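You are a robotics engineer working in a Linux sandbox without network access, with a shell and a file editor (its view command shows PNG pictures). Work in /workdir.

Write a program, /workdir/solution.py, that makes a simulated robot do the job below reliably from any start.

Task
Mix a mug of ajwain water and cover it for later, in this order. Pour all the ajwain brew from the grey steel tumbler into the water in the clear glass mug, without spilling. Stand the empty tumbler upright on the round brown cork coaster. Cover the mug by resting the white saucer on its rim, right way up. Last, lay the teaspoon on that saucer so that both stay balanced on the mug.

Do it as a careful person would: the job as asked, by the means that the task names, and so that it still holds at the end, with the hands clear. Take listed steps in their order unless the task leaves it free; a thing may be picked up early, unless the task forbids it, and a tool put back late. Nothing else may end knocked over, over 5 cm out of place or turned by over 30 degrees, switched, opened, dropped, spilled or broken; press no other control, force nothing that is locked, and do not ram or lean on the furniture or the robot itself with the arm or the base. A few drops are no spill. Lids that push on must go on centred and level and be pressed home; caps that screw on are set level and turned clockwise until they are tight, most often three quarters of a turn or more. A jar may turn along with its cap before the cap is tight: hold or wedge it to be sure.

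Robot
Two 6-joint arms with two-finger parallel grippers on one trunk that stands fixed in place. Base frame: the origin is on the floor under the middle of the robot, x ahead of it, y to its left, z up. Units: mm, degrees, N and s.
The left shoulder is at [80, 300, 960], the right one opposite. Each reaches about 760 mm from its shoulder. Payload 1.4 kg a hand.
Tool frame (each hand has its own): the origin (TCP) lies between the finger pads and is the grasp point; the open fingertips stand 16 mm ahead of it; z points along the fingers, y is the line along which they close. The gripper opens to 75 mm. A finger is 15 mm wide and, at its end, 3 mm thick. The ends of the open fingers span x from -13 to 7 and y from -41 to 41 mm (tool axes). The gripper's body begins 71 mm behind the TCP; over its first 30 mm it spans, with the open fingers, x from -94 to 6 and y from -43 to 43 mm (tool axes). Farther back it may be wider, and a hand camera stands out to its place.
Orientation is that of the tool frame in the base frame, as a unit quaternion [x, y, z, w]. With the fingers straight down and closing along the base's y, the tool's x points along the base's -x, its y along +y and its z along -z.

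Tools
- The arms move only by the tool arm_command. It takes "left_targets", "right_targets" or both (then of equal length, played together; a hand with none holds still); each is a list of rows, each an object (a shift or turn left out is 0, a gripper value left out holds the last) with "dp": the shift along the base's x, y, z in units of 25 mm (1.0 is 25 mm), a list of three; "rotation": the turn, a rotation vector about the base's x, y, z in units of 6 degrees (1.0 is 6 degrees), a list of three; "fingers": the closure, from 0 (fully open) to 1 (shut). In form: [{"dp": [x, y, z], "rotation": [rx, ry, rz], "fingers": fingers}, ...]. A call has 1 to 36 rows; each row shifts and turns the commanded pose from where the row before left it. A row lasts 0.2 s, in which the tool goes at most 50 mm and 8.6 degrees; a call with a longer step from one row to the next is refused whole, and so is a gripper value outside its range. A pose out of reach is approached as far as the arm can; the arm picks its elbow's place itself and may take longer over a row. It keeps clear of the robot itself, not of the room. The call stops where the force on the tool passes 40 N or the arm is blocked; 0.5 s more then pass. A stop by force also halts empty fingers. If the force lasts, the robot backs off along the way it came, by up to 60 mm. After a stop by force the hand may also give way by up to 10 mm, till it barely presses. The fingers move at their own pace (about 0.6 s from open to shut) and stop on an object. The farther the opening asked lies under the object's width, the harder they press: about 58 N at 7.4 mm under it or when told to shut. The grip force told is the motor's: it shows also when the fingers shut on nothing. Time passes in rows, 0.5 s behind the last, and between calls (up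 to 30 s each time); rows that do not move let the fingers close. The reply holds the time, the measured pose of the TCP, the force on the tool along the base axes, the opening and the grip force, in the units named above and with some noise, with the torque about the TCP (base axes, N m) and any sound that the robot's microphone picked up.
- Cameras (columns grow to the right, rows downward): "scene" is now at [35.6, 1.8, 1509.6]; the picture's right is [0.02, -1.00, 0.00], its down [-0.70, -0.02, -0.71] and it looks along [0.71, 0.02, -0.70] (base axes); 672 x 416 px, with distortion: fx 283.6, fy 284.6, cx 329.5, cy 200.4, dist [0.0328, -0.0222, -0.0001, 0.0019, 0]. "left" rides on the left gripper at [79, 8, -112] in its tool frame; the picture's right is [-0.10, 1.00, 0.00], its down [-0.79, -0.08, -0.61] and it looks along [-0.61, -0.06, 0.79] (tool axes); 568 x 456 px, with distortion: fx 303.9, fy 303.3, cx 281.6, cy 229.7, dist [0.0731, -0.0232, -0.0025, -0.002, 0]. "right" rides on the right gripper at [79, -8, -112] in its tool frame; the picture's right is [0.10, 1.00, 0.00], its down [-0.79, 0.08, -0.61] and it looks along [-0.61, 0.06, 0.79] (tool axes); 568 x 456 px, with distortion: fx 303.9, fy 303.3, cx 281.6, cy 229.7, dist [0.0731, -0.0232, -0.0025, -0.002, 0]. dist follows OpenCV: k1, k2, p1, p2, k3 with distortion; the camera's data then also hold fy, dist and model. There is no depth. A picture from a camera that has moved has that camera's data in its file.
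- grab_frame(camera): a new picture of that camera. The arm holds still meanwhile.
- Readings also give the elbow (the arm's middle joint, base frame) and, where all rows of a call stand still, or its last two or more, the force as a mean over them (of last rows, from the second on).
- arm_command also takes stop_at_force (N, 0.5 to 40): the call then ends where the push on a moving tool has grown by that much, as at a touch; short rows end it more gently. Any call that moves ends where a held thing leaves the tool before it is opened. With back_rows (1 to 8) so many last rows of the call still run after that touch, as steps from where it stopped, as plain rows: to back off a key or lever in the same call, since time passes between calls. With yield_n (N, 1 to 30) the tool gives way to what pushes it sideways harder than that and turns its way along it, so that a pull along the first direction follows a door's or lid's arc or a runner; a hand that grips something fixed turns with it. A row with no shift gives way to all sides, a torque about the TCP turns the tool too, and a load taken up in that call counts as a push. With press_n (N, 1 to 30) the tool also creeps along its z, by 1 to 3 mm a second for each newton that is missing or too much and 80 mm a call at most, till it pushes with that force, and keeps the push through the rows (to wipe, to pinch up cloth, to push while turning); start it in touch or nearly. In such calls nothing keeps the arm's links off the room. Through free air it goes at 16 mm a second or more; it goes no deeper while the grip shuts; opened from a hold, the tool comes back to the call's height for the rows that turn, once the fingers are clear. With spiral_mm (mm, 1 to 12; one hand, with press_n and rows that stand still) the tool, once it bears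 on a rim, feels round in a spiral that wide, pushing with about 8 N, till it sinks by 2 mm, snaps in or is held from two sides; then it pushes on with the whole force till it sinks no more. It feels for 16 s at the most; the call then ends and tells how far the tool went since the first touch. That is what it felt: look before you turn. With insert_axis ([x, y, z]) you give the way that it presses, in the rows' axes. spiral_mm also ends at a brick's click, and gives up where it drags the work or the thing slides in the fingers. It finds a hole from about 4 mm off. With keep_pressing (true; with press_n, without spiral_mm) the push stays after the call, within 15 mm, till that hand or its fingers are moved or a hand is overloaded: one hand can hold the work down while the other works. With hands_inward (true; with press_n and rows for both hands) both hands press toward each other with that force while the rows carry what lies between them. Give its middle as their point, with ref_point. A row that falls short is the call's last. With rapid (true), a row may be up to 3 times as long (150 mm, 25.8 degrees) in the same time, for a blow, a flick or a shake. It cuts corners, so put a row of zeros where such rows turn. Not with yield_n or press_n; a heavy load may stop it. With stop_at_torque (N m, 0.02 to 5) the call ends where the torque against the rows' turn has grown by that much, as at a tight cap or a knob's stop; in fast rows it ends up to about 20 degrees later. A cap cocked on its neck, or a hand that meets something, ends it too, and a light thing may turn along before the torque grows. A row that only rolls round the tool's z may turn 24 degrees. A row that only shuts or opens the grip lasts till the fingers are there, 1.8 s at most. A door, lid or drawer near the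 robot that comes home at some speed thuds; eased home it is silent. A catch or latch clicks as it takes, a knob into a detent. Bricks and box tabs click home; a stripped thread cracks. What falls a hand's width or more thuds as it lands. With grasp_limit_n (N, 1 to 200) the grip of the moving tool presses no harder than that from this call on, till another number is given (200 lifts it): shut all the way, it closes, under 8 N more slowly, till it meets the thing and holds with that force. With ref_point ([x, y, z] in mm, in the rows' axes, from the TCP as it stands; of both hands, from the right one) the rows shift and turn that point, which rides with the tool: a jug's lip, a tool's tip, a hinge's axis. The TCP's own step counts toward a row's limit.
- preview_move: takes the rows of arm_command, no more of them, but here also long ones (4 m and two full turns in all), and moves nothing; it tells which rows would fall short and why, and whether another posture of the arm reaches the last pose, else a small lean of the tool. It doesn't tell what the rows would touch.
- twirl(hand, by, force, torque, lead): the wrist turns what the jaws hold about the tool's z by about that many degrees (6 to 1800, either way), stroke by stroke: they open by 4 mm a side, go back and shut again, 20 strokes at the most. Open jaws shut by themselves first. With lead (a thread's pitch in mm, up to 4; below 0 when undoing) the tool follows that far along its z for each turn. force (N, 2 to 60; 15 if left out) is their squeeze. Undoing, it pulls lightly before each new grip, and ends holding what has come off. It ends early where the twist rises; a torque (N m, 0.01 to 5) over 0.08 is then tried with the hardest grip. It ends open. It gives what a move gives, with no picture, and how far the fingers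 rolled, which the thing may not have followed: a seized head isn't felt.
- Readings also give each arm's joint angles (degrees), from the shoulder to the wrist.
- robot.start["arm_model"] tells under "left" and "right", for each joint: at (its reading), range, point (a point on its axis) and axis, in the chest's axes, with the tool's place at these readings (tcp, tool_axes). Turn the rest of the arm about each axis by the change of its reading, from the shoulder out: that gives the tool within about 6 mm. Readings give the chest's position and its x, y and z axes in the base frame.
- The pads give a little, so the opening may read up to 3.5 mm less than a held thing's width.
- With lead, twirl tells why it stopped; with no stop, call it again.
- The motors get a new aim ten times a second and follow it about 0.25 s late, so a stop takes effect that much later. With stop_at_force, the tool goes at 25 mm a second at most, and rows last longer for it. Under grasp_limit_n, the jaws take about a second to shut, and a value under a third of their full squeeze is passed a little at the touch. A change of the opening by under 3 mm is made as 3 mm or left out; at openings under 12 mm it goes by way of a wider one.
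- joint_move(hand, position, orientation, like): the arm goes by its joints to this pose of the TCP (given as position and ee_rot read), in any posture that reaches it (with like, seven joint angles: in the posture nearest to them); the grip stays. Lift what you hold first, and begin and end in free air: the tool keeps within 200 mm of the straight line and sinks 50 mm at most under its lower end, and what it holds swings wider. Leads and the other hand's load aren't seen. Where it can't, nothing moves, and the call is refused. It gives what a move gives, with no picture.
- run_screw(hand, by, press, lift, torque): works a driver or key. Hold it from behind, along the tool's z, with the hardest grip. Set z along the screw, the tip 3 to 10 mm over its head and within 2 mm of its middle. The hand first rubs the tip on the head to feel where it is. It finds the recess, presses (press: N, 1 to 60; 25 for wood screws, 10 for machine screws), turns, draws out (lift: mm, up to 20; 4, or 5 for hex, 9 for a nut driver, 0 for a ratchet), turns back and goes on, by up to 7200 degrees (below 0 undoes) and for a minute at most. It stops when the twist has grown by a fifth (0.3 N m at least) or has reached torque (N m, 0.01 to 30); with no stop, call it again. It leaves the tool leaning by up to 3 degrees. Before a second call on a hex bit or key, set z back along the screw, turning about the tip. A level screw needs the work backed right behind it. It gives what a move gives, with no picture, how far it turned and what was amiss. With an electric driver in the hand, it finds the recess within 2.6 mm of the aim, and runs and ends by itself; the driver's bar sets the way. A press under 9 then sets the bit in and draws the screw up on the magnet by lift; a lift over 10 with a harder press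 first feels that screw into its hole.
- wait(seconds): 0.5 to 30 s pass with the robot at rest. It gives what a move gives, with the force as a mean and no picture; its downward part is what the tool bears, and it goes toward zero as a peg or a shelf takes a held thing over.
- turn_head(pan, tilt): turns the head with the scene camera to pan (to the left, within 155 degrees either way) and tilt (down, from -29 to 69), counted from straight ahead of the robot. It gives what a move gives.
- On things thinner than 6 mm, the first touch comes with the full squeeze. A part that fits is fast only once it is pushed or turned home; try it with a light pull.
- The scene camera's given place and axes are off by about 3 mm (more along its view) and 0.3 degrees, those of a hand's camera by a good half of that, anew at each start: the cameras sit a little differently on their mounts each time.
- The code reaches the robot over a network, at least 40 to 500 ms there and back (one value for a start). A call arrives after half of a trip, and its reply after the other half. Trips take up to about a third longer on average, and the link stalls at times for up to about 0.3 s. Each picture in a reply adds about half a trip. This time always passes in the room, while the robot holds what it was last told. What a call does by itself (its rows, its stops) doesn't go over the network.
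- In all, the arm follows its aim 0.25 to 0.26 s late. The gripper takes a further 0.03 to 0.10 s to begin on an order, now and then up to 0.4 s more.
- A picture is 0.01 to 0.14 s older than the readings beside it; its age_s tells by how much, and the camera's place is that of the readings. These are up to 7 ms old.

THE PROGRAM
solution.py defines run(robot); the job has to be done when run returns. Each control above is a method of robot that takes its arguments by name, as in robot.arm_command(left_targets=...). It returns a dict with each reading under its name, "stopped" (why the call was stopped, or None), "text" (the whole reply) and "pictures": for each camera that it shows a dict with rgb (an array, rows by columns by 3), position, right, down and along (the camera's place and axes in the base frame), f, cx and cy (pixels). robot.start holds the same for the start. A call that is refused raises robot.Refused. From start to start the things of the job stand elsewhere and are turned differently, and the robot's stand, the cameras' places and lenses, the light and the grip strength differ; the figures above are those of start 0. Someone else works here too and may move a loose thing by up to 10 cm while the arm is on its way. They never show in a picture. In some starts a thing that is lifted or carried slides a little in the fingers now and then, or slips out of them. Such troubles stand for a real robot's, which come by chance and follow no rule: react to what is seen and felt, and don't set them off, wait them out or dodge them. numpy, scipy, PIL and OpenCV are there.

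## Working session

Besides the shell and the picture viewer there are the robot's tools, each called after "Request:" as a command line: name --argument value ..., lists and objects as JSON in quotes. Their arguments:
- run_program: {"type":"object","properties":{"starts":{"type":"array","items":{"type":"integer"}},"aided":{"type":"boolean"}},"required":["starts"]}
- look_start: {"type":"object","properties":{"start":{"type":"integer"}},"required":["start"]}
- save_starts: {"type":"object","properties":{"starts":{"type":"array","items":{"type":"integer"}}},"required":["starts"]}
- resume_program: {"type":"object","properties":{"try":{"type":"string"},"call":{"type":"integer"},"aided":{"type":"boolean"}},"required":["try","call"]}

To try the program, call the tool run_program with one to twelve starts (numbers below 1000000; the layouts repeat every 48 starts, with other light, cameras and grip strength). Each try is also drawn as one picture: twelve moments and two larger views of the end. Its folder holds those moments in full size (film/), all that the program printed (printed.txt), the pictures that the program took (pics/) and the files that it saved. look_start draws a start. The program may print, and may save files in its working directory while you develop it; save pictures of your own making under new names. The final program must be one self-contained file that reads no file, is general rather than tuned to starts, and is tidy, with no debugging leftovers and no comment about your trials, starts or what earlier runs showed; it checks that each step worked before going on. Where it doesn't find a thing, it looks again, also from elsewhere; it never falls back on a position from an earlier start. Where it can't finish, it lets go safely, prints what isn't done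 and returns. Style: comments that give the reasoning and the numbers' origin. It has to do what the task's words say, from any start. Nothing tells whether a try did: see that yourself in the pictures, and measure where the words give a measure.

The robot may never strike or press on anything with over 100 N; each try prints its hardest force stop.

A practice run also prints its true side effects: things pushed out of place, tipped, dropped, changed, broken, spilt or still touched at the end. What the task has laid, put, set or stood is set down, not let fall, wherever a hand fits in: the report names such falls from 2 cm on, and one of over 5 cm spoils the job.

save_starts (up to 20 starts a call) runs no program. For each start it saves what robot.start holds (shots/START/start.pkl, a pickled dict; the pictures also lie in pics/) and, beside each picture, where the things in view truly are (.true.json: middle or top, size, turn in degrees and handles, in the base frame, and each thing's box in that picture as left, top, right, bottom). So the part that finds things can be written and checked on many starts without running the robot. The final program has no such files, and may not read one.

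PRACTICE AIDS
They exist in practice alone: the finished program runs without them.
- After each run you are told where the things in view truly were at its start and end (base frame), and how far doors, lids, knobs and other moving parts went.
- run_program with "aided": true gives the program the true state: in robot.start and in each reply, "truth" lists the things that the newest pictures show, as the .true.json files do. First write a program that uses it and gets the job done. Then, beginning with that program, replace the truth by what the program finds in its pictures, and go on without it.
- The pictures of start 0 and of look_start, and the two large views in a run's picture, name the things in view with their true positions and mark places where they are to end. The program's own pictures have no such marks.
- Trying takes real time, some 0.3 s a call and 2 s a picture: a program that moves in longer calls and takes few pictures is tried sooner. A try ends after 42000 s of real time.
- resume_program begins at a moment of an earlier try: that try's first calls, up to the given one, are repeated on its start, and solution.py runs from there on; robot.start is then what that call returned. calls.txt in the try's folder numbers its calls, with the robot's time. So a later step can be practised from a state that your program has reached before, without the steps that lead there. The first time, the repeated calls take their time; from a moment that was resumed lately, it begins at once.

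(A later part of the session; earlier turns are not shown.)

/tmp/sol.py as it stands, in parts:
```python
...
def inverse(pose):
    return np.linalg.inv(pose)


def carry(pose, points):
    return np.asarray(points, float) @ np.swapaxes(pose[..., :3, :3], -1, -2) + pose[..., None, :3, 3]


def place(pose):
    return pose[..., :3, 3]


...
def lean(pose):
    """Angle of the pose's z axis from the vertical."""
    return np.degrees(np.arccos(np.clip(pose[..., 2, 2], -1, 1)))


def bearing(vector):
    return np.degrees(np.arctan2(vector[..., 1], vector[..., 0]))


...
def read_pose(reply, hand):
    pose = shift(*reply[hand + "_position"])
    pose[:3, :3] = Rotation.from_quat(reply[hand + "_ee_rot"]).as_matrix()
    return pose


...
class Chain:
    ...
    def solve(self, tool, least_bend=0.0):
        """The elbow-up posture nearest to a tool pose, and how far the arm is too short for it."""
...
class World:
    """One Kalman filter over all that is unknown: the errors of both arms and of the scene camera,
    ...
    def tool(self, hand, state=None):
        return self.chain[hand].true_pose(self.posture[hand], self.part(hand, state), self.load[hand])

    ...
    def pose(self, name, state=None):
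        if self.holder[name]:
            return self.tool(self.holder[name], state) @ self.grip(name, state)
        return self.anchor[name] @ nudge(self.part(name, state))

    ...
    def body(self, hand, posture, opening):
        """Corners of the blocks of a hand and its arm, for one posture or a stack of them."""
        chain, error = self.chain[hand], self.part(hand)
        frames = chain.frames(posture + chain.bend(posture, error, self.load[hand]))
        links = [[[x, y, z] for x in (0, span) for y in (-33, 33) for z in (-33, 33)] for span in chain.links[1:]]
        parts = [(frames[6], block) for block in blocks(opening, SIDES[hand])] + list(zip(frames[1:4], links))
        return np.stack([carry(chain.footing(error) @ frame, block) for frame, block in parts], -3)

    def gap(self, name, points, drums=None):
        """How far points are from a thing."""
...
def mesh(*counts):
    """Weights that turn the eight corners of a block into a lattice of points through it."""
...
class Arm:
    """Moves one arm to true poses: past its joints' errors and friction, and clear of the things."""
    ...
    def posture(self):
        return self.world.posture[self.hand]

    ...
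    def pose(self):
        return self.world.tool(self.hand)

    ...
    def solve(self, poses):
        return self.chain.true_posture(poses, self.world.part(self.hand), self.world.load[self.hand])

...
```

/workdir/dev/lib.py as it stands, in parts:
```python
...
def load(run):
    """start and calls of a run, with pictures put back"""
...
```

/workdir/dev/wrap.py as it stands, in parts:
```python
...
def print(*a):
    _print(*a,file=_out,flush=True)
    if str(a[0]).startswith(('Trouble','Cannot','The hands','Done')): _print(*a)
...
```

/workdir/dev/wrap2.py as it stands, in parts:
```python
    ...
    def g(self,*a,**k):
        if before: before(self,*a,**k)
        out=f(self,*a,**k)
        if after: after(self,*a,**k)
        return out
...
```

Request:
run_program --starts '[366]' --aided true

```text
start 366: the program ran to its end; ended at 511 s after 235 calls; force stops 0; side effects: none; picture: runs/058_start366/film.png
truly, at the start (base frame, mm): steel tumbler middle [463.0, 68.0, 957.0], turned -178.0 degrees; glass mug middle [632.0, 90.0, 955.0], turned 54.0 degrees; coaster middle [761.0, 57.0, 913.0], turned -86.0 degrees; saucer middle [650.0, -198.0, 920.0], turned 116.0 degrees; rim of the glass mug top [623.0, 78.0, 1000.0], turned -138.0 degrees; teaspoon middle [438.0, -63.0, 918.0], turned -125.0 degrees; kitchen scale tare button middle [628.0, 459.0, 929.0], slid to -0.0 (shut 0.0, open 2.0)
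truly, at the end (base frame, mm): steel tumbler middle [760.0, 60.0, 963.0], turned -179.0 degrees; glass mug middle [631.0, 90.0, 955.0], turned 53.0 degrees; coaster middle [761.0, 57.0, 913.0], turned -87.0 degrees; saucer middle [621.0, 78.0, 1008.0], turned 132.0 degrees; rim of the glass mug top [622.0, 78.0, 1000.0], turned -139.0 degrees; teaspoon middle [624.0, 80.0, 1022.0], turned -146.0 degrees; kitchen scale tare button middle [628.0, 459.0, 929.0], slid to -0.0 (shut 0.0, open 2.0)
truly, parts that move: kitchen scale tare button slides from 0 (shut) to 2 (open) mm: -0 at the start, -0 to -0 on the way, -0 at the end; grinder dial turns from 0 (shut) to 144 (open) degrees: 0 at the start, 0 to 0 on the way, 0 at the end; kettle switch turns from 0 (shut) to 14 (open) degrees: 0 at the start, 0 to 0 on the way, 0 at the end; kettle lid turns from 0 (shut) to 82 (open) degrees: -0 at the start, -0 to -0 on the way, -0 at the end; narrow unit drawer slides from 0 (shut) to 475 (open) mm: 0 at the start, 0 to 0 on the way, 0 at the end; left counter cupboard door turns from 0 (shut) to 108 (open) degrees: 0 at the start, 0 to 0 on the way, 0 at the end; top drawer slides from 0 (shut) to 475 (open) mm: 0 at the start, 0 to 0 on the way, 0 at the end
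Trouble: the saucer slipped out of the fingers.
Done.
```

```bash
cd /workdir; cat dev/s4a.txt dev/s4b.txt | cut -c1-230; grep -n -A32 "SET tumbler" runs/058_start366/dev.txt | cut -c1-200 | tail -75
```

```text
30 161s 240 58 tum:L0 4 <spin 58 wet 34 el 30> inf 5r [off 290 lean 0 sl 49 gap 54] 550 tum:L3 270 270 [off 0 lean 12 sl 9 gap 6] 2 sau:R0 1 34 tea:R21 27 [off 10 lean 14 sl 11 gap 60] Done. HANDLE 12 tumbler x 450(-13) 577(-73) 4
      stand_tumbler>set_down                        handle 12 body 14 zone -0
      stand_tumbler>set_down>let_go                 handle 12 body 13 zone -0
34 57s 281 58 tum:L0 8 <spin 68 wet 29 el 54> 321 13r [off 325 lean 0 sl 47 gap 95] 211 tum:L1 181 181 [off 24 lean 10 sl 5 gap 29] 4 sau:R0 1 24 tea:L15 7 [off 0 lean 4 sl 36 gap 100] Done.  x 400(-132) 570(-72) 428(+2)
40 121s 283 58 tum:L0 8 <spin 68 wet 29 el 45> 386 10r [off 309 lean 0 sl 53 gap 49] 199 tum:L2 109 109 [off 0 lean 10 sl 7 gap 9] 70 tea:R21 13 [off 331 lean 0 sl 36 gap 100] 2 sau:R1 1 11 tea:L15 8 [off 0 lean 4 sl 27 gap 75] Do
0 32s 243 59 tum:R0 9 <spin 68 wet 29 el 27> 301 -4r [off 278 lean 0 sl 65 gap 83] 0 tum:L0 0 [off 0 lean 0 sl 62 gap 100] 4 sau:R0 1 14 tea:R15 11 [off 0 lean 4 sl 9 gap 100] Done.  x 499(+3) 577(-21) 405(+4)
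1 14s 234 25 tum:R0 8 <spin 68 wet 29 el 48> 14 [off 0 lean 2 sl 10 gap 51] 2 sau:R0 1 43 tea:L21 29 [off 0 lean 14 sl 10 gap 51] Done.  x 468(-107) 614(-86) 472(+2)
2 13s 219 9 tum:L0 9 <spin 68 wet 29 el 33> 0 [off 0 lean 0 sl 46 gap 67] 2 sau:R0 1 23 tea:L6 9 [off 10 lean 4 sl 15 gap 100] Done.  x 453(-3) 603(-30) 380(+3)
3 12s 214 32 tum:L0 32 <spin 68 wet 29 el 24> 0 [off 0 lean 0 sl 69 gap 57] 2 sau:L1 1 60 tea:R6 47 [off 10 lean 8 sl 10 gap 85] Done.  x 412(+4) 581(-14) 399(+4)
4 10s 217 33 tum:L0 32 <spin 78 wet 23 el 33> 0 [off 0 lean 0 sl 55 gap 100] 2 sau:R1 1 34 tea:R6 20 [off 0 lean 0 sl 8 gap 100] Done.  x 433(+5) 611(+4) 433(+2)
5 12s 209 8 tum:L0 8 <spin 68 wet 29 el 60> 0 [off 0 lean 0 sl 41 gap 65] 2 sau:R0 1 9 tea:R15 7 [off 0 lean 4 sl 34 gap 80] Done.  x 377(-138) 549(-95) 390(+3)
6 52s 224 67 tum:R0 10 <spin 68 wet 29 el 39> 126 126 [off 16 lean 8 sl 6 gap 38] 2 sau:R1 1 18 tea:R21 9 [off 0 lean 4 sl 18 gap 83] Done.  x 564(-52) 679(-5) 430(+3)
7 11s 208 14 tum:R0 10 <spin 68 wet 29 el 32> 4 [off 0 lean 0 sl 15 gap 49] 5 sau:R0 1 36 tea:R6 22 [off 10 lean 0 sl 12 gap 96] Done.  x 490(+4) 677(-25) 510(+4)
8 25s 243 8 tum:L0 8 <spin 68 wet 29 el 74> 0 [off 0 lean 0 sl 55 gap 100] 62 tea:R11 22 [off 185 lean 0 sl 39 gap 100] 2 sau:R0 1 8 tea:R16 6 [off 2 lean 4 sl 48 gap 100] Done.  x 276(-234) 437(+3) 465(-161)
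9 11s 232 33 tum:L0 32 <spin 78 wet 23 el 35> 0 [off 0 lean 0 sl 35 gap 100] 2 sau:R0 1 22 tea:R6 8 [off 10 lean 4 sl 24 gap 100] Done.  x 456(-32) 612(-92) 473(-29)
10 10s 218 10 tum:L0 10 <spin 68 wet 29 el 31> 0 [off 0 lean 0 sl 67 gap 81] 3 sau:R1 1 37 tea:L6 22 [off 10 lean 0 sl 11 gap 83] Done.  x 394(-132) 542(-5) 419(+2)
11 12s 233 10 tum:L0 8 <spin 68 wet 29 el 39> 2 [off 0 lean 0 sl 17 gap 69] 2 sau:R1 1 17 tea:L12 15 [off 0 lean 0 sl 14 gap 100] Done.  x 420(-208) 571(-19) 436(-43)
12 24s 215 15 tum:L0 8 <spin 68 wet 29 el 40> 7 [off 0 lean 0 sl 35 gap 51] 2 sau:R1 1 10 tea:R15 7 [off 0 lean 4 sl 32 gap 39] Done.  x 402(-169) 535(-117) 391(+3)
13 17s 221 90 tum:R1 36 <spin 78 wet 22 el 26> 20 [off 4 lean 6 sl 9 gap 78] 2 sau:R0 1 49 tea:R21 27 [off 0 lean 14 sl 15 gap 100] Done.  x 511(+3) 603(-18) 417(+2)
14 47s 257 61 tum:R0 11 <spin 68 wet 29 el 29> 397 1r [off 260 lean 0 sl 65 gap 100] 46 tum:L0 46 [off 4 lean 8 sl 8 gap 84] 8 sau:R0 1 25 tea:R21 16 [off 0 lean 8 sl 19 gap 95] Done.  x 497(+2) 586(-47) 491(+4)
15 12s 220 8 tum:L0 8 <spin 68 wet 29 el 54> 0 [off 0 lean 0 sl 48 gap 100] 3 sau:R0 1 9 tea:R15 6 [off 2 lean 4 sl 41 gap 100] Done.  x 388(-167) 546(-113) 445(+4)
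16 21s 257 9 tum:L0 9 <spin 68 wet 29 el 33> 0 [off 0 lean 0 sl 37 gap 100] 42 tea:L21 22 [off 362 lean 0 sl 34 gap 100] 2 sau:R0 1 9 tea:R15 6 [off 2 lean 4 sl 62 gap 100] Done.  x 350(-189) 395(+2) 523(-86)
17 14s 213 9 tum:L0 8 <spin 68 wet 29 el 64> 0 [off 0 lean 0 sl 63 gap 80] 3 sau:R0 1 35 tea:R21 6 [off 2 lean 4 sl 63 gap 82] Done.  x 324(-84) 499(-175) 400(+2)
18 12s 210 54 tum:L0 54 54 <spin 78 wet 23 el 23> 0 [off 0 lean 0 sl 61 gap 100] 4 sau:R1 1 25 tea:R21 17 [off 0 lean 8 sl 13 gap 100] Done.  x 485(+0) 636(-6) 430(+4)
19 28s 252 13r tum:L0 194 13r [off 292 lean 0 sl 40 gap 48] 82 tum:L4 9 <spin 78 wet 28 el 27> 20 [off 0 lean 10 sl 48 gap 100] 2 sau:R1 1 73 tea:R6 59 59 [off 10 lean 12 sl 10 gap 100] Done.  x 467(-81) 652(-28) 469(+3)
20 11s 215 32 tum:L0 32 <spin 78 wet 23 el 30> 0 [off 0 lean 0 sl 64 gap 100] 2 sau:R1 1 9 tea:R15 7 [off 0 lean 4 sl 37 gap 100] Done.  x 440(-18) 568(+4) 474(+4)
21 11s 215 9 tum:L0 8 <spin 68 wet 29 el 57> 1 [off 0 lean 0 sl 46 gap 55] 2 sau:R1 1 41 tea:L6 7 [off 10 lean 4 sl 38 gap 100] Done.  x 441(-73) 587(-40) 469(+2)
22 25s 271 108 tum:R4 31 <spin 78 wet 28 el 22> 23 [off 0 lean 10 sl 15 gap 69] 101 tea:L0 3 [off 349 lean 0 sl 45 gap 55] 2 sau:R1 1 103 tea:R0 65 65 [off 10 lean 12 sl 7 gap 100] Done.  x 474(+3) 526(-29) 694(+4)
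23 19s 273 32 tum:L0 32 <spin 78 wet 23 el 28> 0 [off 0 lean 0 sl 52 gap 100] 51 tea:L21 18 [off 393 lean 0 sl 35 gap 94] 3 sau:R0 1 12 tea:R15 6 [off 2 lean 4 sl 50 gap 100] Done.  x 412(-50) 450(-16) 571(-134)
24 58s 301 26r tum:L0 inf 26r [off 254 lean 0 sl 61 gap 44] 131 tum:R4 26 <spin 78 wet 28 el 22> inf 46r [off 284 lean 0 sl 34 gap 41] 124 tum:L1 94 94 [off 12 lean 10 sl 6 gap 100] 2 sau:R1 1 116 tea:R0 64 64 [off 10 lean 12 sl 8
25 43s 278 60 tum:R0 8 <spin 58 wet 34 el 43> 868 1r [off 338 lean 0 sl 49 gap 83] 288 tum:R2 198 198 [off 24 lean 10 sl 2 gap 41] 3 sau:R0 1 50 tea:R6 6 [off 0 lean 4 sl 45 gap 100] Done.  x 377(-86) 535(-184) 413(-6)
26 12s 216 15 tum:L0 15 <spin 68 wet 29 el 27> 0 [off 0 lean 0 sl 48 gap 98] 2 sau:R0 1 26 tea:L21 17 [off 0 lean 8 sl 14 gap 100] Done.  x 456(-2) 611(-15) 403(+3)
27 11s 210 10 tum:L0 10 <spin 68 wet 29 el 40> 0 [off 0 lean 0 sl 55 gap 100] 2 sau:R1 1 12 tea:R12 9 [off 10 lean 4 sl 13 gap 100] Done.  x 416(-104) 574(-46) 442(+4)
28 33s 272 11 tum:L0 9 <spin 68 wet 29 el 30> 2 [off 0 lean 0 sl 16 gap 100] 122 tea:R21 23 [off 353 lean 0 sl 48 gap 100] 2 sau:L0 1 17 tea:L15 9 [off 0 lean 4 sl 13 gap 100] Done.  x 415(-76) 495(+3) 523(+2)
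29 29s 205 8 tum:L0 8 <spin 68 wet 29 el 44> 0 [off 0 lean 0 sl 44 gap 65] 2 sau:R0 1 9 tea:R16 7 [off 0 lean 4 sl 36 gap 69] Done.  x 369(-90) 530(-83) 375(+3)
31 41s 246 63 tum:R0 8 <spin 68 wet 29 el 34> 156 0r [off 229 lean 0 sl 43 gap 64] 0 tum:L0 0 [off 0 lean 0 sl 38 gap 100] 3 sau:R1 1 12 tea:R15 9 [off 0 lean 4 sl 16 gap 100] Done.  x 495(+3) 509(+4) 376(+3)
32 20s 227 66 tum:L0 65 65 <spin 78 wet 23 el 20> 1 [off 0 lean 0 sl 29 gap 63] 3 sau:R0 1 53 tea:R15 32 [off 0 lean 14 sl 8 gap 82] Done.  x 468(+4) 644(-41) 485(+3)
33 14s 219 94 tum:L1 64 64 <spin 78 wet 22 el 21> 0 [off 0 lean 0 sl 63 gap 100] 2 sau:R0 1 78 tea:L21 45 [off 8 lean 14 sl 7 gap 99] Done.  x 489(+5) 646(+4) 449(+2)
35 12s 219 34 tum:L0 34 <spin 78 wet 23 el 25> 0 [off 0 lean 0 sl 64 gap 100] 2 sau:R0 1 60 tea:L6 47 [off 10 lean 8 sl 15 gap 100] Done.  x 475(+4) 659(-16) 426(+3)
36 50s 216 50 tum:L0 11 <spin 68 wet 29 el 27> 39 [off 0 lean 4 sl 17 gap 43] 2 sau:R1 1 11 tea:R15 9 [off 0 lean 4 sl 18 gap 36] Done.  x 447(-9) 613(-77) 407(+3)
37 19s 221 57 tum:L0 10 <spin 68 wet 29 el 37> 46 [off 4 lean 8 sl 9 gap 51] 2 sau:R1 1 12 tea:R15 7 [off 0 lean 4 sl 30 gap 42] Done.  x 408(+3) 592(-61) 415(+2)
38 10s 211 11 tum:L0 11 <spin 68 wet 29 el 27> 0 [off 0 lean 0 sl 50 gap 100] 4 sau:R0 1 11 tea:R16 8 [off 0 lean 4 sl 22 gap 100] Done.  x 402(-77) 572(-12) 429(+4)
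39 11s 214 8 tum:L0 8 <spin 68 wet 29 el 53> 0 [off 0 lean 0 sl 66 gap 52] 2 sau:R1 1 9 tea:R15 6 [off 2 lean 4 sl 45 gap 64] Done.  x 382(-102) 541(-114) 395(+3)
41 13s 212 11 tum:L0 11 <spin 68 wet 29 el 30> 0 [off 0 lean 0 sl 48 gap 99] 2 sau:R1 1 12 tea:R12 9 [off 10 lean 4 sl 17 gap 100] Done.  x 419(-92) 600(-67) 387(+3)
42 13s 218 10 tum:L0 8 <spin 68 wet 29 el 63> 0 [off 0 lean 0 sl 61 gap 100] 2 sau:R1 1 9 tea:R12 7 [off 10 lean 4 sl 34 gap 100] Done.  x 356(-18) 531(-103) 372(-28)
43 20s 201 12 tum:L0 8 <spin 58 wet 34 el 39> 3 [off 0 lean 0 sl 59 gap 54] 2 sau:R0 1 8 tea:R16 6 [off 2 lean 4 sl 48 gap 43] Done.  x 273(-173) 456(-214) 409(+4)
44 11s 235 22 tum:R0 8 <spin 68 wet 29 el 42> 14 [off 0 lean 2 sl 10 gap 38] 2 sau:L0 1 13 tea:R15 8 [off 0 lean 4 sl 24 gap 100] Done.  x 473(-13) 530(+1) 470(+2)
45 13s 233 38 tum:L0 8 <spin 68 wet 29 el 56> 30 [off 8 lean 4 sl 7 gap 64] 2 sau:R0 1 16 tea:L21 6 [off 2 lean 4 sl 44 gap 100] Done.  x 414(-92) 584(-137) 466(+3)
46 65s 210 58 tum:R0 8 <spin 58 wet 34 el 40> 66 66 [off 0 lean 4 sl 9 gap 33] 2 sau:R0 1 9 tea:R13 8 [off 10 lean 4 sl 33 gap 87] Done.  x 373(-163) 534(-111) 392(+3)
47 22s 251 121 tum:R0 71 71 <spin 78 wet 23 el 24> inf 0r [off 301 lean 0 sl 66 gap 53] 0 tum:L0 0 [off 0 lean 0 sl 51 gap 100] 2 sau:R1 1 67 tea:R6 53 53 [off 0 lean 12 sl 10 gap 100] Done.  x 457(+4) 666(-2) 419(+4)
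45:SET tumbler [414.5  60.  910. ] lean 0 pitch 27
46- 204 #82 line    l err [-0.9  0.8 -2.   0.2  0.5  0.2] w 60.3 | est [413.5  60.7 970.1] 2 | true [415  63 967] tilt 1 yaw 177.0
47- 204 #83 settle  l err [-0.9  0.8 -2.   0.2  0.5  0.2] w 60.3 | est [413.5  60.7 970.1] 2 | true [415  63 967] tilt 1 yaw 177.0
48- 210 #88 jaws75  l  w 75.0 | est [414.2  59.3 956.5] 0 | true [415  63 957] tilt 0 yaw 177.0
49- 212 #90 line    l err [-1.3 -0.6  2.   0.3  0.  -0.4] w 75.0 | est [414.2  59.3 956.5] 0 | true [415  63 957] tilt 0 yaw 177.0
50- 215 #92 line    l err [-1.2 -0.5  0.9  0.  -0.2  0.2] w 75.0 | est [414.2  59.3 956.5] 0 | true [415  63 957] tilt 0 yaw 177.0
51-     #94 scene sau+ coa+ tum+ mug+ tea+
52-fetch tumbler 536.5864507840591 536.3442953462657 False
53-PICK tumbler left 3
54-     #97 scene sau+ coa+ tum+ mug+0.70 tea+
55-     #98 left  sau+ tum+ mug+
56-     #100 scene sau+ coa+ tum+ mug+ tea+
57-     #101 left  sau- tum+ mug+
58- 267 #104 line    l err [-1.7  0.2 -0.6  0.1  0.4 -0.1] w 75.0 | est [410.4  64.2 956.5] 0 | true [415  63 957] tilt 0 yaw 177.0
59- 267 #105 settle  l err [-1.7  0.2 -0.6  0.1  0.4 -0.1] w 75.0 | est [410.4  64.2 956.5] 0 | true [415  63 957] tilt 0 yaw 177.0
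60- 269 #107 jaws0   l  w 62.7 | est [410.4  64.2 956.5] 0 | true [418  60 960] tilt 8 yaw -170.0
61- 272 #109 line    l err [-1.3  1.1  4.  -0.2 -0.3 -0.1] w 60.9 | est [408.3  64.3 989.7] 0 | true [419  59 993] tilt 8 yaw -175.0
62-     #110 grip  tum w60.9 [-11.   1.   8.  -0.   9.  -1.] d-7 h60 p15 lean 8
63-fetch tumbler 366.9430539251381 0 False
64-fetch tumbler 366.9430539251381 534.9952667498287 False
65-     #113 grip  tum w60.9 [-1.  0.  1. -0. -0. -0.] d-8 h59 p16 lean 2
66-     #114 scene sau+ coa+ tum- mug+ tea+
67-     #115 left  coa+ tum+0.66 d[-8.5  0.6  7.7 -0.7 -3.7 -0.6]
68- 326 #117 line    l err [-1.9  1.1  0.2  0.   0.1  0.1] w 60.9 | est [ 709.2   93.4 1005.3] 2 | true [ 712   90 1004] tilt 3 yaw -177.0
69:SET tumbler [754.   62.3 928.8] lean 2 pitch 18
70- 331 #119 line    l err [-0.5  0.1  4.3  0.3 -0.3 -0.3] w 60.9 | est [754.3  61.4 995.6] 1 | true [757  60 995] tilt 2 yaw -177.0
71- 331 #120 settle  l err [-0.5  0.1  4.3  0.3 -0.3 -0.3] w 60.9 | est [754.3  61.4 995.6] 1 | true [757  60 995] tilt 2 yaw -177.0
72- 339 #125 jaws75  l  w 74.8 | est [754.1  61.6 962.4] 0 | true [760  60 963] tilt 0 yaw -179.0
73- 342 #127 line    l err [-0.3 -0.3 -1.1 -0.1  0.5 -0. ] w 74.8 | est [754.1  61.6 962.4] 0 | true [760  60 963] tilt 0 yaw -179.0
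74- 345 #129 line    l err [-1.3  1.4 -2.7 -0.1  0.1  0.4] w 74.8 | est [754.1  61.6 962.4] 0 | true [760  60 963] tilt 0 yaw -179.0
75-     #132 scene sau+ coa+ tum+ mug+ tea+
76-     #133 scene sau+ coa+ tum+ mug+ tea+
77-fetch saucer 2.068342177089994 0.732288210584001 False
78-PICK saucer right 0
79-     #136 scene sau+ coa+ tum+ mug+ tea+
80-     #137 right sau+ tum+0.74
81-     #140 scene sau+ coa+ tum+ mug+ tea+
82-     #141 right sau+
83- 377 #143 line    r err [-1.2 -0.6 -2.1  0.1  0.3  0.2] w 22.0 | est [ 647.9 -194.3  920. ] 0 | true [ 650 -198  920] tilt 0 yaw 116.0
84- 379 #146 settle  r err [ 0.1  0.9 -1.2 -0.  -0.   0.3] w 22.0 | est [ 647.9 -194.3  920. ] 0 | true [ 650 -198  920] tilt 0 yaw 116.0
85- 381 #148 jaws0   r  w 1.3 | est [ 647.9 -194.3  920. ] 0 | true [ 651 -198  921] tilt 3 yaw 117.0
86- 383 #150 line    r err [-1.1 -0.5 -3.4  0.   0.9 -0. ] w 1.1 | est [ 647.8 -194.3  949.1] 0 | true [ 650 -198  944] tilt 5 yaw 117.0
87-     #151 grip  sau w1.1 [ 1.  0. -1.  4. -0. -1.]  lean 4
88-fetch saucer 1.2268684755703292 0 False
89-   [152] arm_command stopped=stopped in row 12 (right hand): the held thing left the tool; the commanded pose is now the measured one 
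90-Trouble: the saucer slipped out of the fingers.
91- 393 #156 line    r err [ 0.3  0.3  0.1  0.1 -0.2 -0.2] w 29.9 | est [ 635.1 -110.6  920. ] 0 | true [ 620 -158  920] tilt 0 yaw 112.0
92-     #158 scene sau- find-sau=[-16.9 -44.2] coa+ tum+ mug+ tea+ MOVED saucer [-30.  40.   0.]
93-fetch saucer 2.0789986303218115 0.7332285903219173 False
94-PICK saucer right 0
95-     #161 scene sau+ coa+ tum+ mug+ tea+
96-     #162 right sau+ coa+ tum+
97-     #165 scene sau+ coa+ tum+ mug+ tea+
98-     #166 right sau+
99- 421 #168 line    r err [ 0.4 -0.5 -0.6 -0.1  0.3  0.1] w 22.0 | est [ 618.  -154.6  920.1] 0 | true [ 620 -158  920] tilt 0 yaw 112.0
100- 421 #169 settle  r err [ 0.4 -0.5 -0.6 -0.1  0.3  0.1] w 22.0 | est [ 618.  -154.6  920.1] 0 | true [ 620 -158  920] tilt 0 yaw 112.0
101- 423 #171 jaws0   r  w 1.3 | est [ 618.  -154.6  920.1] 0 | true [ 622 -158  922] tilt 4 yaw 111.0
```

```bash
cd /workdir; cat > solution.py <<'E'
import pickle
def run(robot):
    print({k: v for k, v in robot.start.items() if k.startswith('left') or k == 'clock'})
    robot.grab_frame(camera="scene")
    robot.grab_frame(camera="left")
E
```

```text
(no output)
```

Request:
resume_program --try "057_start366" --call 108

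```text
start 366: the program ran to its end; ended at 355 s after 2 calls; force stops 0; side effects: something was spilt; picture: runs/059_start366/film.png
truly, at the start (base frame, mm): steel tumbler middle [463.0, 68.0, 957.0], turned -178.0 degrees; glass mug middle [632.0, 90.0, 955.0], turned 54.0 degrees; coaster middle [761.0, 57.0, 913.0], turned -86.0 degrees; saucer middle [650.0, -198.0, 920.0], turned 116.0 degrees; rim of the glass mug top [623.0, 78.0, 1000.0], turned -138.0 degrees; teaspoon middle [438.0, -63.0, 918.0], turned -125.0 degrees; kitchen scale tare button middle [628.0, 459.0, 929.0], slid to -0.0 (shut 0.0, open 2.0)
truly, at the end (base frame, mm): steel tumbler middle [758.0, 59.0, 963.0], turned -178.0 degrees; glass mug middle [626.0, 94.0, 955.0], turned 54.0 degrees; coaster middle [761.0, 57.0, 913.0], turned -87.0 degrees; saucer middle [650.0, -198.0, 920.0], turned 116.0 degrees; rim of the glass mug top [617.0, 82.0, 1000.0], turned -138.0 degrees; teaspoon middle [438.0, -63.0, 918.0], turned -125.0 degrees; kettle switch middle [843.0, 52.0, 948.0], turned to 0.0 degrees (shut 0.0, open 14.0); kettle middle [931.0, 58.0, 1014.0], turned -98.0 degrees; mixer grinder middle [879.0, 268.0, 988.0], turned -65.0 degrees; kettle lid middle [935.0, 85.0, 1105.0], turned to -0.0 degrees (shut 0.0, open 82.0); kettle base middle [936.0, 89.0, 921.0], turned -98.0 degrees; grinder jar middle [869.0, 289.0, 1109.0], turned 115.0 degrees; grinder jar lid middle [879.0, 268.0, 1172.0], turned 115.0 degrees; black dish middle [918.0, -174.0, 917.0], turned -99.0 degrees; water bottle middle [1062.0, 250.0, 1041.0], turned -70.0 degrees; dark green bottle middle [1075.0, -24.0, 1034.0], turned -70.0 degrees
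truly, parts that move: kitchen scale tare button slides from 0 (shut) to 2 (open) mm: -0 at the start, -0 to -0 on the way, -0 at the end; grinder dial turns from 0 (shut) to 144 (open) degrees: 0 at the start, 0 to 0 on the way, 0 at the end; kettle switch turns from 0 (shut) to 14 (open) degrees: 0 at the start, 0 to 0 on the way, 0 at the end; kettle lid turns from 0 (shut) to 82 (open) degrees: -0 at the start, -0 to -0 on the way, -0 at the end; narrow unit drawer slides from 0 (shut) to 475 (open) mm: 0 at the start, 0 to 0 on the way, 0 at the end; left counter cupboard door turns from 0 (shut) to 108 (open) degrees: 0 at the start, 0 to 0 on the way, 0 at the end
{'clock': 354.7, 'left_position': [699.6, 102.1, 1022.3], 'left_ee_rot': [0.248, 0.765, -0.189, 0.564], 'left_wrist_force': [6.7, -1.8, 1.2], 'left_ft_torque': [-0.05, -0.02, 0.04], 'left_grip_width': 75.0, 'left_grip_force': 0.0, 'left_joint angles': [12.0, 46.6, 0.0, 58.1, 4.0, 66.7, -7.1], 'left_elbow': [266.9, 256.1, 1140.9], "left joints allow a turn about the tool's z of": [110.0, -120.0]}
```

```bash
cd /workdir; cat solution.py; ls -la final_v18.py; ls runs | tail -3; ls runs/059_start366 runs/059_start366/pics | head -30; sed -n 95,112p runs/057_start366/calls.txt
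```

```text
import pickle
def run(robot):
    print({k: v for k, v in robot.start.items() if k.startswith('left') or k == 'clock'})
    robot.grab_frame(camera="scene")
    robot.grab_frame(camera="left")
-rw-r--r-- 1 agent agent 100041 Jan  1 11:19 final_v18.py
057_start408
058_start366
059_start366
runs/059_start366:
calls.txt
film
film.png
pics
printed.txt
solution.py

runs/059_start366/pics:
135_scene.json
135_scene.png
136_left.json
136_left.png
95 285.3 s grab_frame
96 319.9 s arm_command
97 324.5 s arm_command
98 324.6 s grab_frame
99 324.8 s grab_frame
100 325.1 s grab_frame
101 337.7 s arm_command
102 342.4 s arm_command
103 344.6 s arm_command
104 346.2 s arm_command
105 347.4 s arm_command
106 348.4 s arm_command
107 352.1 s arm_command
108 354.7 s arm_command
109 359.7 s arm_command
110 364.5 s arm_command
111 364.6 s grab_frame
112 366.1 s grab_frame
```

Request:
resume_program --try "057_start366" --call 106

```text
start 366: the program ran to its end; ended at 349 s after 2 calls; force stops 0; side effects: none; picture: runs/060_start366/film.png
truly, at the start (base frame, mm): steel tumbler middle [463.0, 68.0, 957.0], turned -178.0 degrees; glass mug middle [632.0, 90.0, 955.0], turned 54.0 degrees; coaster middle [761.0, 57.0, 913.0], turned -86.0 degrees; saucer middle [650.0, -198.0, 920.0], turned 116.0 degrees; rim of the glass mug top [623.0, 78.0, 1000.0], turned -138.0 degrees; teaspoon middle [438.0, -63.0, 918.0], turned -125.0 degrees; kitchen scale tare button middle [628.0, 459.0, 929.0], slid to -0.0 (shut 0.0, open 2.0)
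truly, at the end (base frame, mm): steel tumbler middle [758.0, 59.0, 963.0], turned -178.0 degrees; glass mug middle [632.0, 90.0, 955.0], turned 54.0 degrees; coaster middle [761.0, 57.0, 913.0], turned -87.0 degrees; saucer middle [650.0, -198.0, 920.0], turned 116.0 degrees; rim of the glass mug top [623.0, 78.0, 1000.0], turned -138.0 degrees; teaspoon middle [438.0, -63.0, 918.0], turned -125.0 degrees; kettle switch middle [843.0, 52.0, 948.0], turned to 0.0 degrees (shut 0.0, open 14.0); kettle middle [931.0, 58.0, 1014.0], turned -98.0 degrees; kettle base middle [936.0, 89.0, 921.0], turned -98.0 degrees; kettle lid middle [935.0, 85.0, 1105.0], turned to -0.0 degrees (shut 0.0, open 82.0); mixer grinder middle [879.0, 268.0, 988.0], turned -65.0 degrees; grinder jar middle [869.0, 289.0, 1109.0], turned 115.0 degrees; grinder jar lid middle [879.0, 268.0, 1172.0], turned 115.0 degrees; black dish middle [918.0, -174.0, 917.0], turned -99.0 degrees; dark green bottle middle [1075.0, -24.0, 1034.0], turned -70.0 degrees; oil bottle middle [1065.0, -94.0, 1034.0], turned -90.0 degrees
truly, parts that move: kitchen scale tare button slides from 0 (shut) to 2 (open) mm: -0 at the start, -0 to -0 on the way, -0 at the end; grinder dial turns from 0 (shut) to 144 (open) degrees: 0 at the start, 0 to 0 on the way, 0 at the end; kettle switch turns from 0 (shut) to 14 (open) degrees: 0 at the start, 0 to 0 on the way, 0 at the end; kettle lid turns from 0 (shut) to 82 (open) degrees: -0 at the start, -0 to -0 on the way, -0 at the end; narrow unit drawer slides from 0 (shut) to 475 (open) mm: 0 at the start, 0 to 0 on the way, 0 at the end; left counter cupboard door turns from 0 (shut) to 108 (open) degrees: 0 at the start, 0 to 0 on the way, 0 at the end
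{'clock': 348.4, 'left_position': [742.8, 72.5, 991.2], 'left_ee_rot': [0.248, 0.761, -0.186, 0.57], 'left_wrist_force': [-2.3, 0.7, 1.0], 'left_mean force': [-4.19, 1.12, -0.14], 'left_ft_torque': [0.0, 0.03, 0.0], 'left_grip_width': 75.0, 'left_grip_force': 0.1, 'left_joint angles': [14.0, 65.9, 0.0, 29.8, 11.9, 68.8, -6.5], 'left_elbow': [312.9, 236.9, 1067.9], "left joints allow a turn about the tool's z of": [110.0, -120.0]}
```

Request:
resume_program --try "057_start366" --call 107

```text
start 366: the program ran to its end; ended at 352 s after 2 calls; force stops 0; side effects: glass mug is still touched; picture: runs/061_start366/film.png
truly, at the start (base frame, mm): steel tumbler middle [463.0, 68.0, 957.0], turned -178.0 degrees; glass mug middle [632.0, 90.0, 955.0], turned 54.0 degrees; coaster middle [761.0, 57.0, 913.0], turned -86.0 degrees; saucer middle [650.0, -198.0, 920.0], turned 116.0 degrees; rim of the glass mug top [623.0, 78.0, 1000.0], turned -138.0 degrees; teaspoon middle [438.0, -63.0, 918.0], turned -125.0 degrees; kitchen scale tare button middle [628.0, 459.0, 929.0], slid to -0.0 (shut 0.0, open 2.0)
truly, at the end (base frame, mm): steel tumbler middle [758.0, 59.0, 963.0], turned -178.0 degrees; glass mug middle [618.0, 99.0, 958.0], turned 55.0 degrees; coaster middle [761.0, 57.0, 913.0], turned -87.0 degrees; saucer middle [650.0, -198.0, 920.0], turned 116.0 degrees; rim of the glass mug top [606.0, 90.0, 1003.0], turned -137.0 degrees; teaspoon middle [438.0, -63.0, 918.0], turned -125.0 degrees; kettle switch middle [843.0, 52.0, 948.0], turned to 0.0 degrees (shut 0.0, open 14.0); kettle middle [931.0, 58.0, 1014.0], turned -98.0 degrees; kettle base middle [936.0, 89.0, 921.0], turned -98.0 degrees; kettle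 lid middle [935.0, 85.0, 1105.0], turned to -0.0 degrees (shut 0.0, open 82.0); mixer grinder middle [879.0, 268.0, 988.0], turned -65.0 degrees; grinder jar middle [869.0, 289.0, 1109.0], turned 115.0 degrees; grinder jar lid middle [879.0, 268.0, 1172.0], turned 115.0 degrees; black dish middle [918.0, -174.0, 917.0], turned -99.0 degrees; dark green bottle middle [1075.0, -24.0, 1034.0], turned -70.0 degrees; water bottle middle [1062.0, 250.0, 1041.0], turned -70.0 degrees
truly, parts that move: kitchen scale tare button slides from 0 (shut) to 2 (open) mm: -0 at the start, -0 to -0 on the way, -0 at the end; kettle switch turns from 0 (shut) to 14 (open) degrees: 0 at the start, 0 to 0 on the way, 0 at the end; kettle lid turns from 0 (shut) to 82 (open) degrees: -0 at the start, -0 to -0 on the way, -0 at the end
{'clock': 352.1, 'left_position': [721.7, 87.9, 999.8], 'left_ee_rot': [0.245, 0.761, -0.186, 0.572], 'left_wrist_force': [8.5, -3.2, 1.2], 'left_ft_torque': [-0.01, 0.08, 0.16], 'left_grip_width': 75.0, 'left_grip_force': 0.0, 'left_joint angles': [13.1, 54.0, 0.0, 50.8, 2.5, 68.2, -6.5], 'left_elbow': [287.9, 247.1, 1114.9], "left joints allow a turn about the tool's z of": [110.0, -120.0]}
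```

```bash
cd /workdir; cp final_v18.py solution.py; ls runs | tail -4; python - <<'E'
import cv2, numpy as np, glob
rows=[]
for r in ('060','061','059'):
    d=glob.glob(f'runs/{r}_start366')
    if not d: continue
    s=cv2.imread(sorted(glob.glob(d[0]+'/pics/*scene.png'))[-1]); l=cv2.imread(sorted(glob.glob(d[0]+'/pics/*left.png'))[-1])[::-1,::-1]
    s=cv2.resize(s[100:214,225:367],(568,456),interpolation=cv2.INTER_CUBIC)
    rows.append(np.hstack([s,l]))
im=np.vstack(rows)
cv2.imwrite('dev/t.png',np.clip((im/255.)**0.7*255,0,255).astype(np.uint8))
E
```

```text
058_start366
059_start366
060_start366
061_start366
```

View /workdir/dev/t.png

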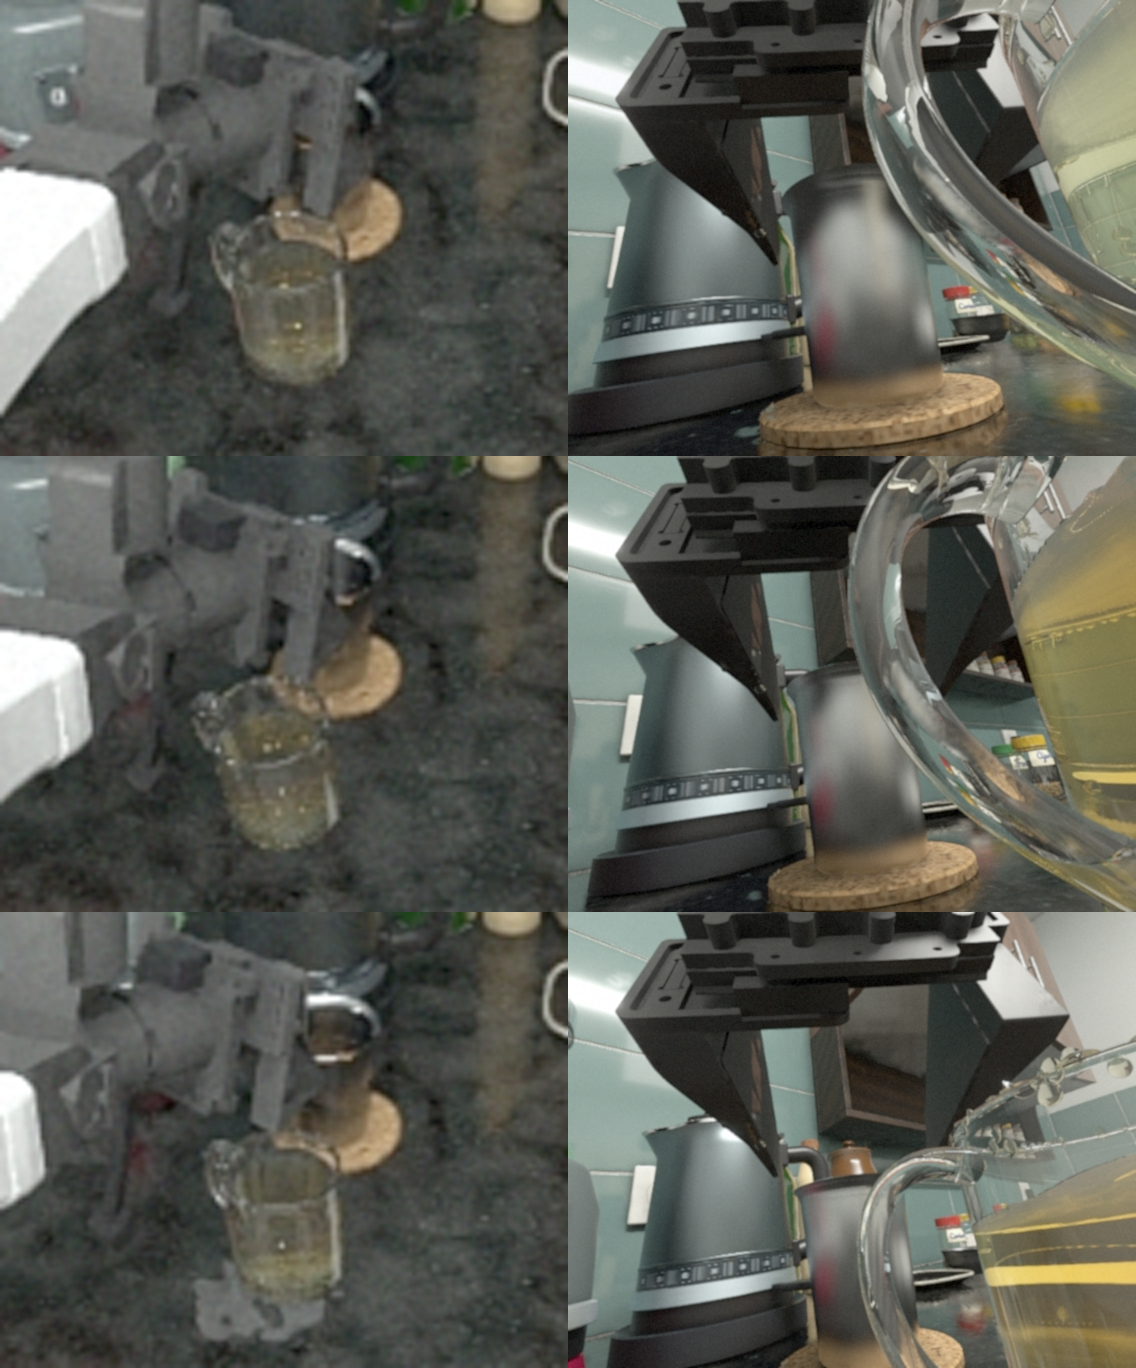

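```bash
cd /workdir/dev; cat > c90.py <<'E'
from lib import *
s,log=pickle.load(open('../runs/058_start366/log.pkl','rb')); snap=pickle.load(open('../runs/058_start366/snap.pkl','rb'))
w=World(s); k=max(k for k in snap if k<=116); print(k)
for a,b in snap[k][1].items(): setattr(w,a,b)
print('mug est',place(w.pose('mug')))
names=['body','rack','wrist','cam','f+tip','f+root','f-tip','f-root','l1','l2','l3']
def show(tag,r,load=0):
    w.load['left']=load
    q=w.chain['left'].solve(read_pose(r,'left'))[0]; w.posture['left']=q
    c=w.body('left',q,r['left_grip_width']); pts=mesh(14,8,8)@c; g=w.gap('mug',pts); g2=w.gap('mug',Arm.LATTICE@c)
    i=np.unravel_index(g.argmin(),g.shape)
    print(tag,'tool',place(w.tool('left')),'pitch %.0f'%(lean(w.tool('left'))-90),'head %.0f'%bearing(w.tool('left')[:3,2]),'w',r['left_grip_width'],' '.join('%s %.0f'%(n,v) for n,v in zip(names,g.min(1)) if v<30),'lattice %.0f'%g2.min(),'at',carry(inverse(w.tool('left')),pts[i][None])[0],pts[i])
for n,p,q in ((106,[742.8,72.5,991.2],[0.248,0.761,-0.186,0.57]),(107,[721.7,87.9,999.8],[0.245,0.761,-0.186,0.572]),(108,[699.6,102.1,1022.3],[0.248,0.765,-0.189,0.564])):
    show(n,{'left_position':p,'left_ee_rot':q,'left_grip_width':75})
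for i in range(115,131):
    kk,kw,r=log[i]
    if kk=='arm_command': show('058 #%d'%(i+1),r)
E
python c90.py
```

```text
115
mug est [620.02  81.67 909.96]
106 tool [740.87  72.52 986.17] pitch 18 head -34 w 75 body 1 rack 27 wrist 24 cam 17 f-tip 18 f-root -1 lattice -1 at [  7.   -62.04 -68.31] [650.1   59.31 998.46]
107 tool [719.75  87.85 995.22] pitch 18 head -34 w 75 body 10 rack 21 cam 25 f-tip -0 f-root 1 lattice 1 at [  7.   -55.27 -43.08] [652.82  66.45 999.87]
108 tool [ 697.57  101.86 1018.15] pitch 19 head -34 w 75 f-tip 14 f-root 25 lattice 15 at [  7.   -46.65  -8.62] [ 662.4    69.66 1013.02]
058 #116 tool [ 690.08  106.08 1023.34] pitch 18 head -36 w 60.9 f-tip 18 lattice 18 at [  7.   -38.37  -3.69] [ 663.14   78.23 1017.56]
058 #118 tool [ 734.82   74.31 1013.14] pitch 16 head -36 w 60.9 body 26 cam 20 f-tip 22 f-root 21 lattice 21 at [  39.43   -5.   -106.  ] [ 640.82  136.86 1005.05]
058 #121 tool [ 734.97   74.21 1001.61] pitch 17 head -36 w 60.7 body 16 rack 29 cam 20 f-tip 15 f-root 11 lattice 11 at [  7.   -51.66 -56.46] [ 659.17   65.44 1010.67]
058 #122 tool [736.39  73.45 988.96] pitch 18 head -36 w 60.7 body 4 rack 25 wrist 27 cam 18 f-tip 14 f-root 1 lattice 1 at [  7.   -53.04 -61.54] [ 656.02   65.95 1000.51]
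058 #123 tool [736.47  74.26 988.77] pitch 18 head -36 w 60.7 body 4 rack 25 wrist 27 cam 19 f-tip 14 f-root 1 lattice 1 at [  7.   -53.04 -61.54] [ 656.16   66.51 1000.59]
058 #124 tool [738.07  76.36 989.48] pitch 17 head -35 w 74.8 body 5 rack 27 wrist 27 cam 21 f-tip 13 f-root 1 lattice 1 at [  7.   -60.09 -61.54] [ 653.65   62.44 1000.7 ]
058 #126 tool [714.32  92.59 997.27] pitch 18 head -35 w 74.8 body 13 rack 23 f-tip 1 f-root 5 lattice 5 at [  7.   -52.71 -33.23] [ 656.27   69.15 1000.7 ]
058 #128 tool [ 694.27  107.61 1021.82] pitch 17 head -35 w 74.8 f-tip 17 f-root 29 lattice 17 at [  7.   -45.32  -3.69] [ 663.72   73.69 1016.06]
058 #130 tool [ 517.82  351.48 1042.95] pitch 38 head -7 w 74.8  lattice 210 at [ -6.  -40.4  16. ] [ 531.81  309.93 1041.37]
058 #131 tool [ 216.61  479.19 1051.48] pitch 75 head 48 w 74.8  lattice 479 at [  7.  -62.4 -70. ] [ 246.97  419.38 1117.39]
```

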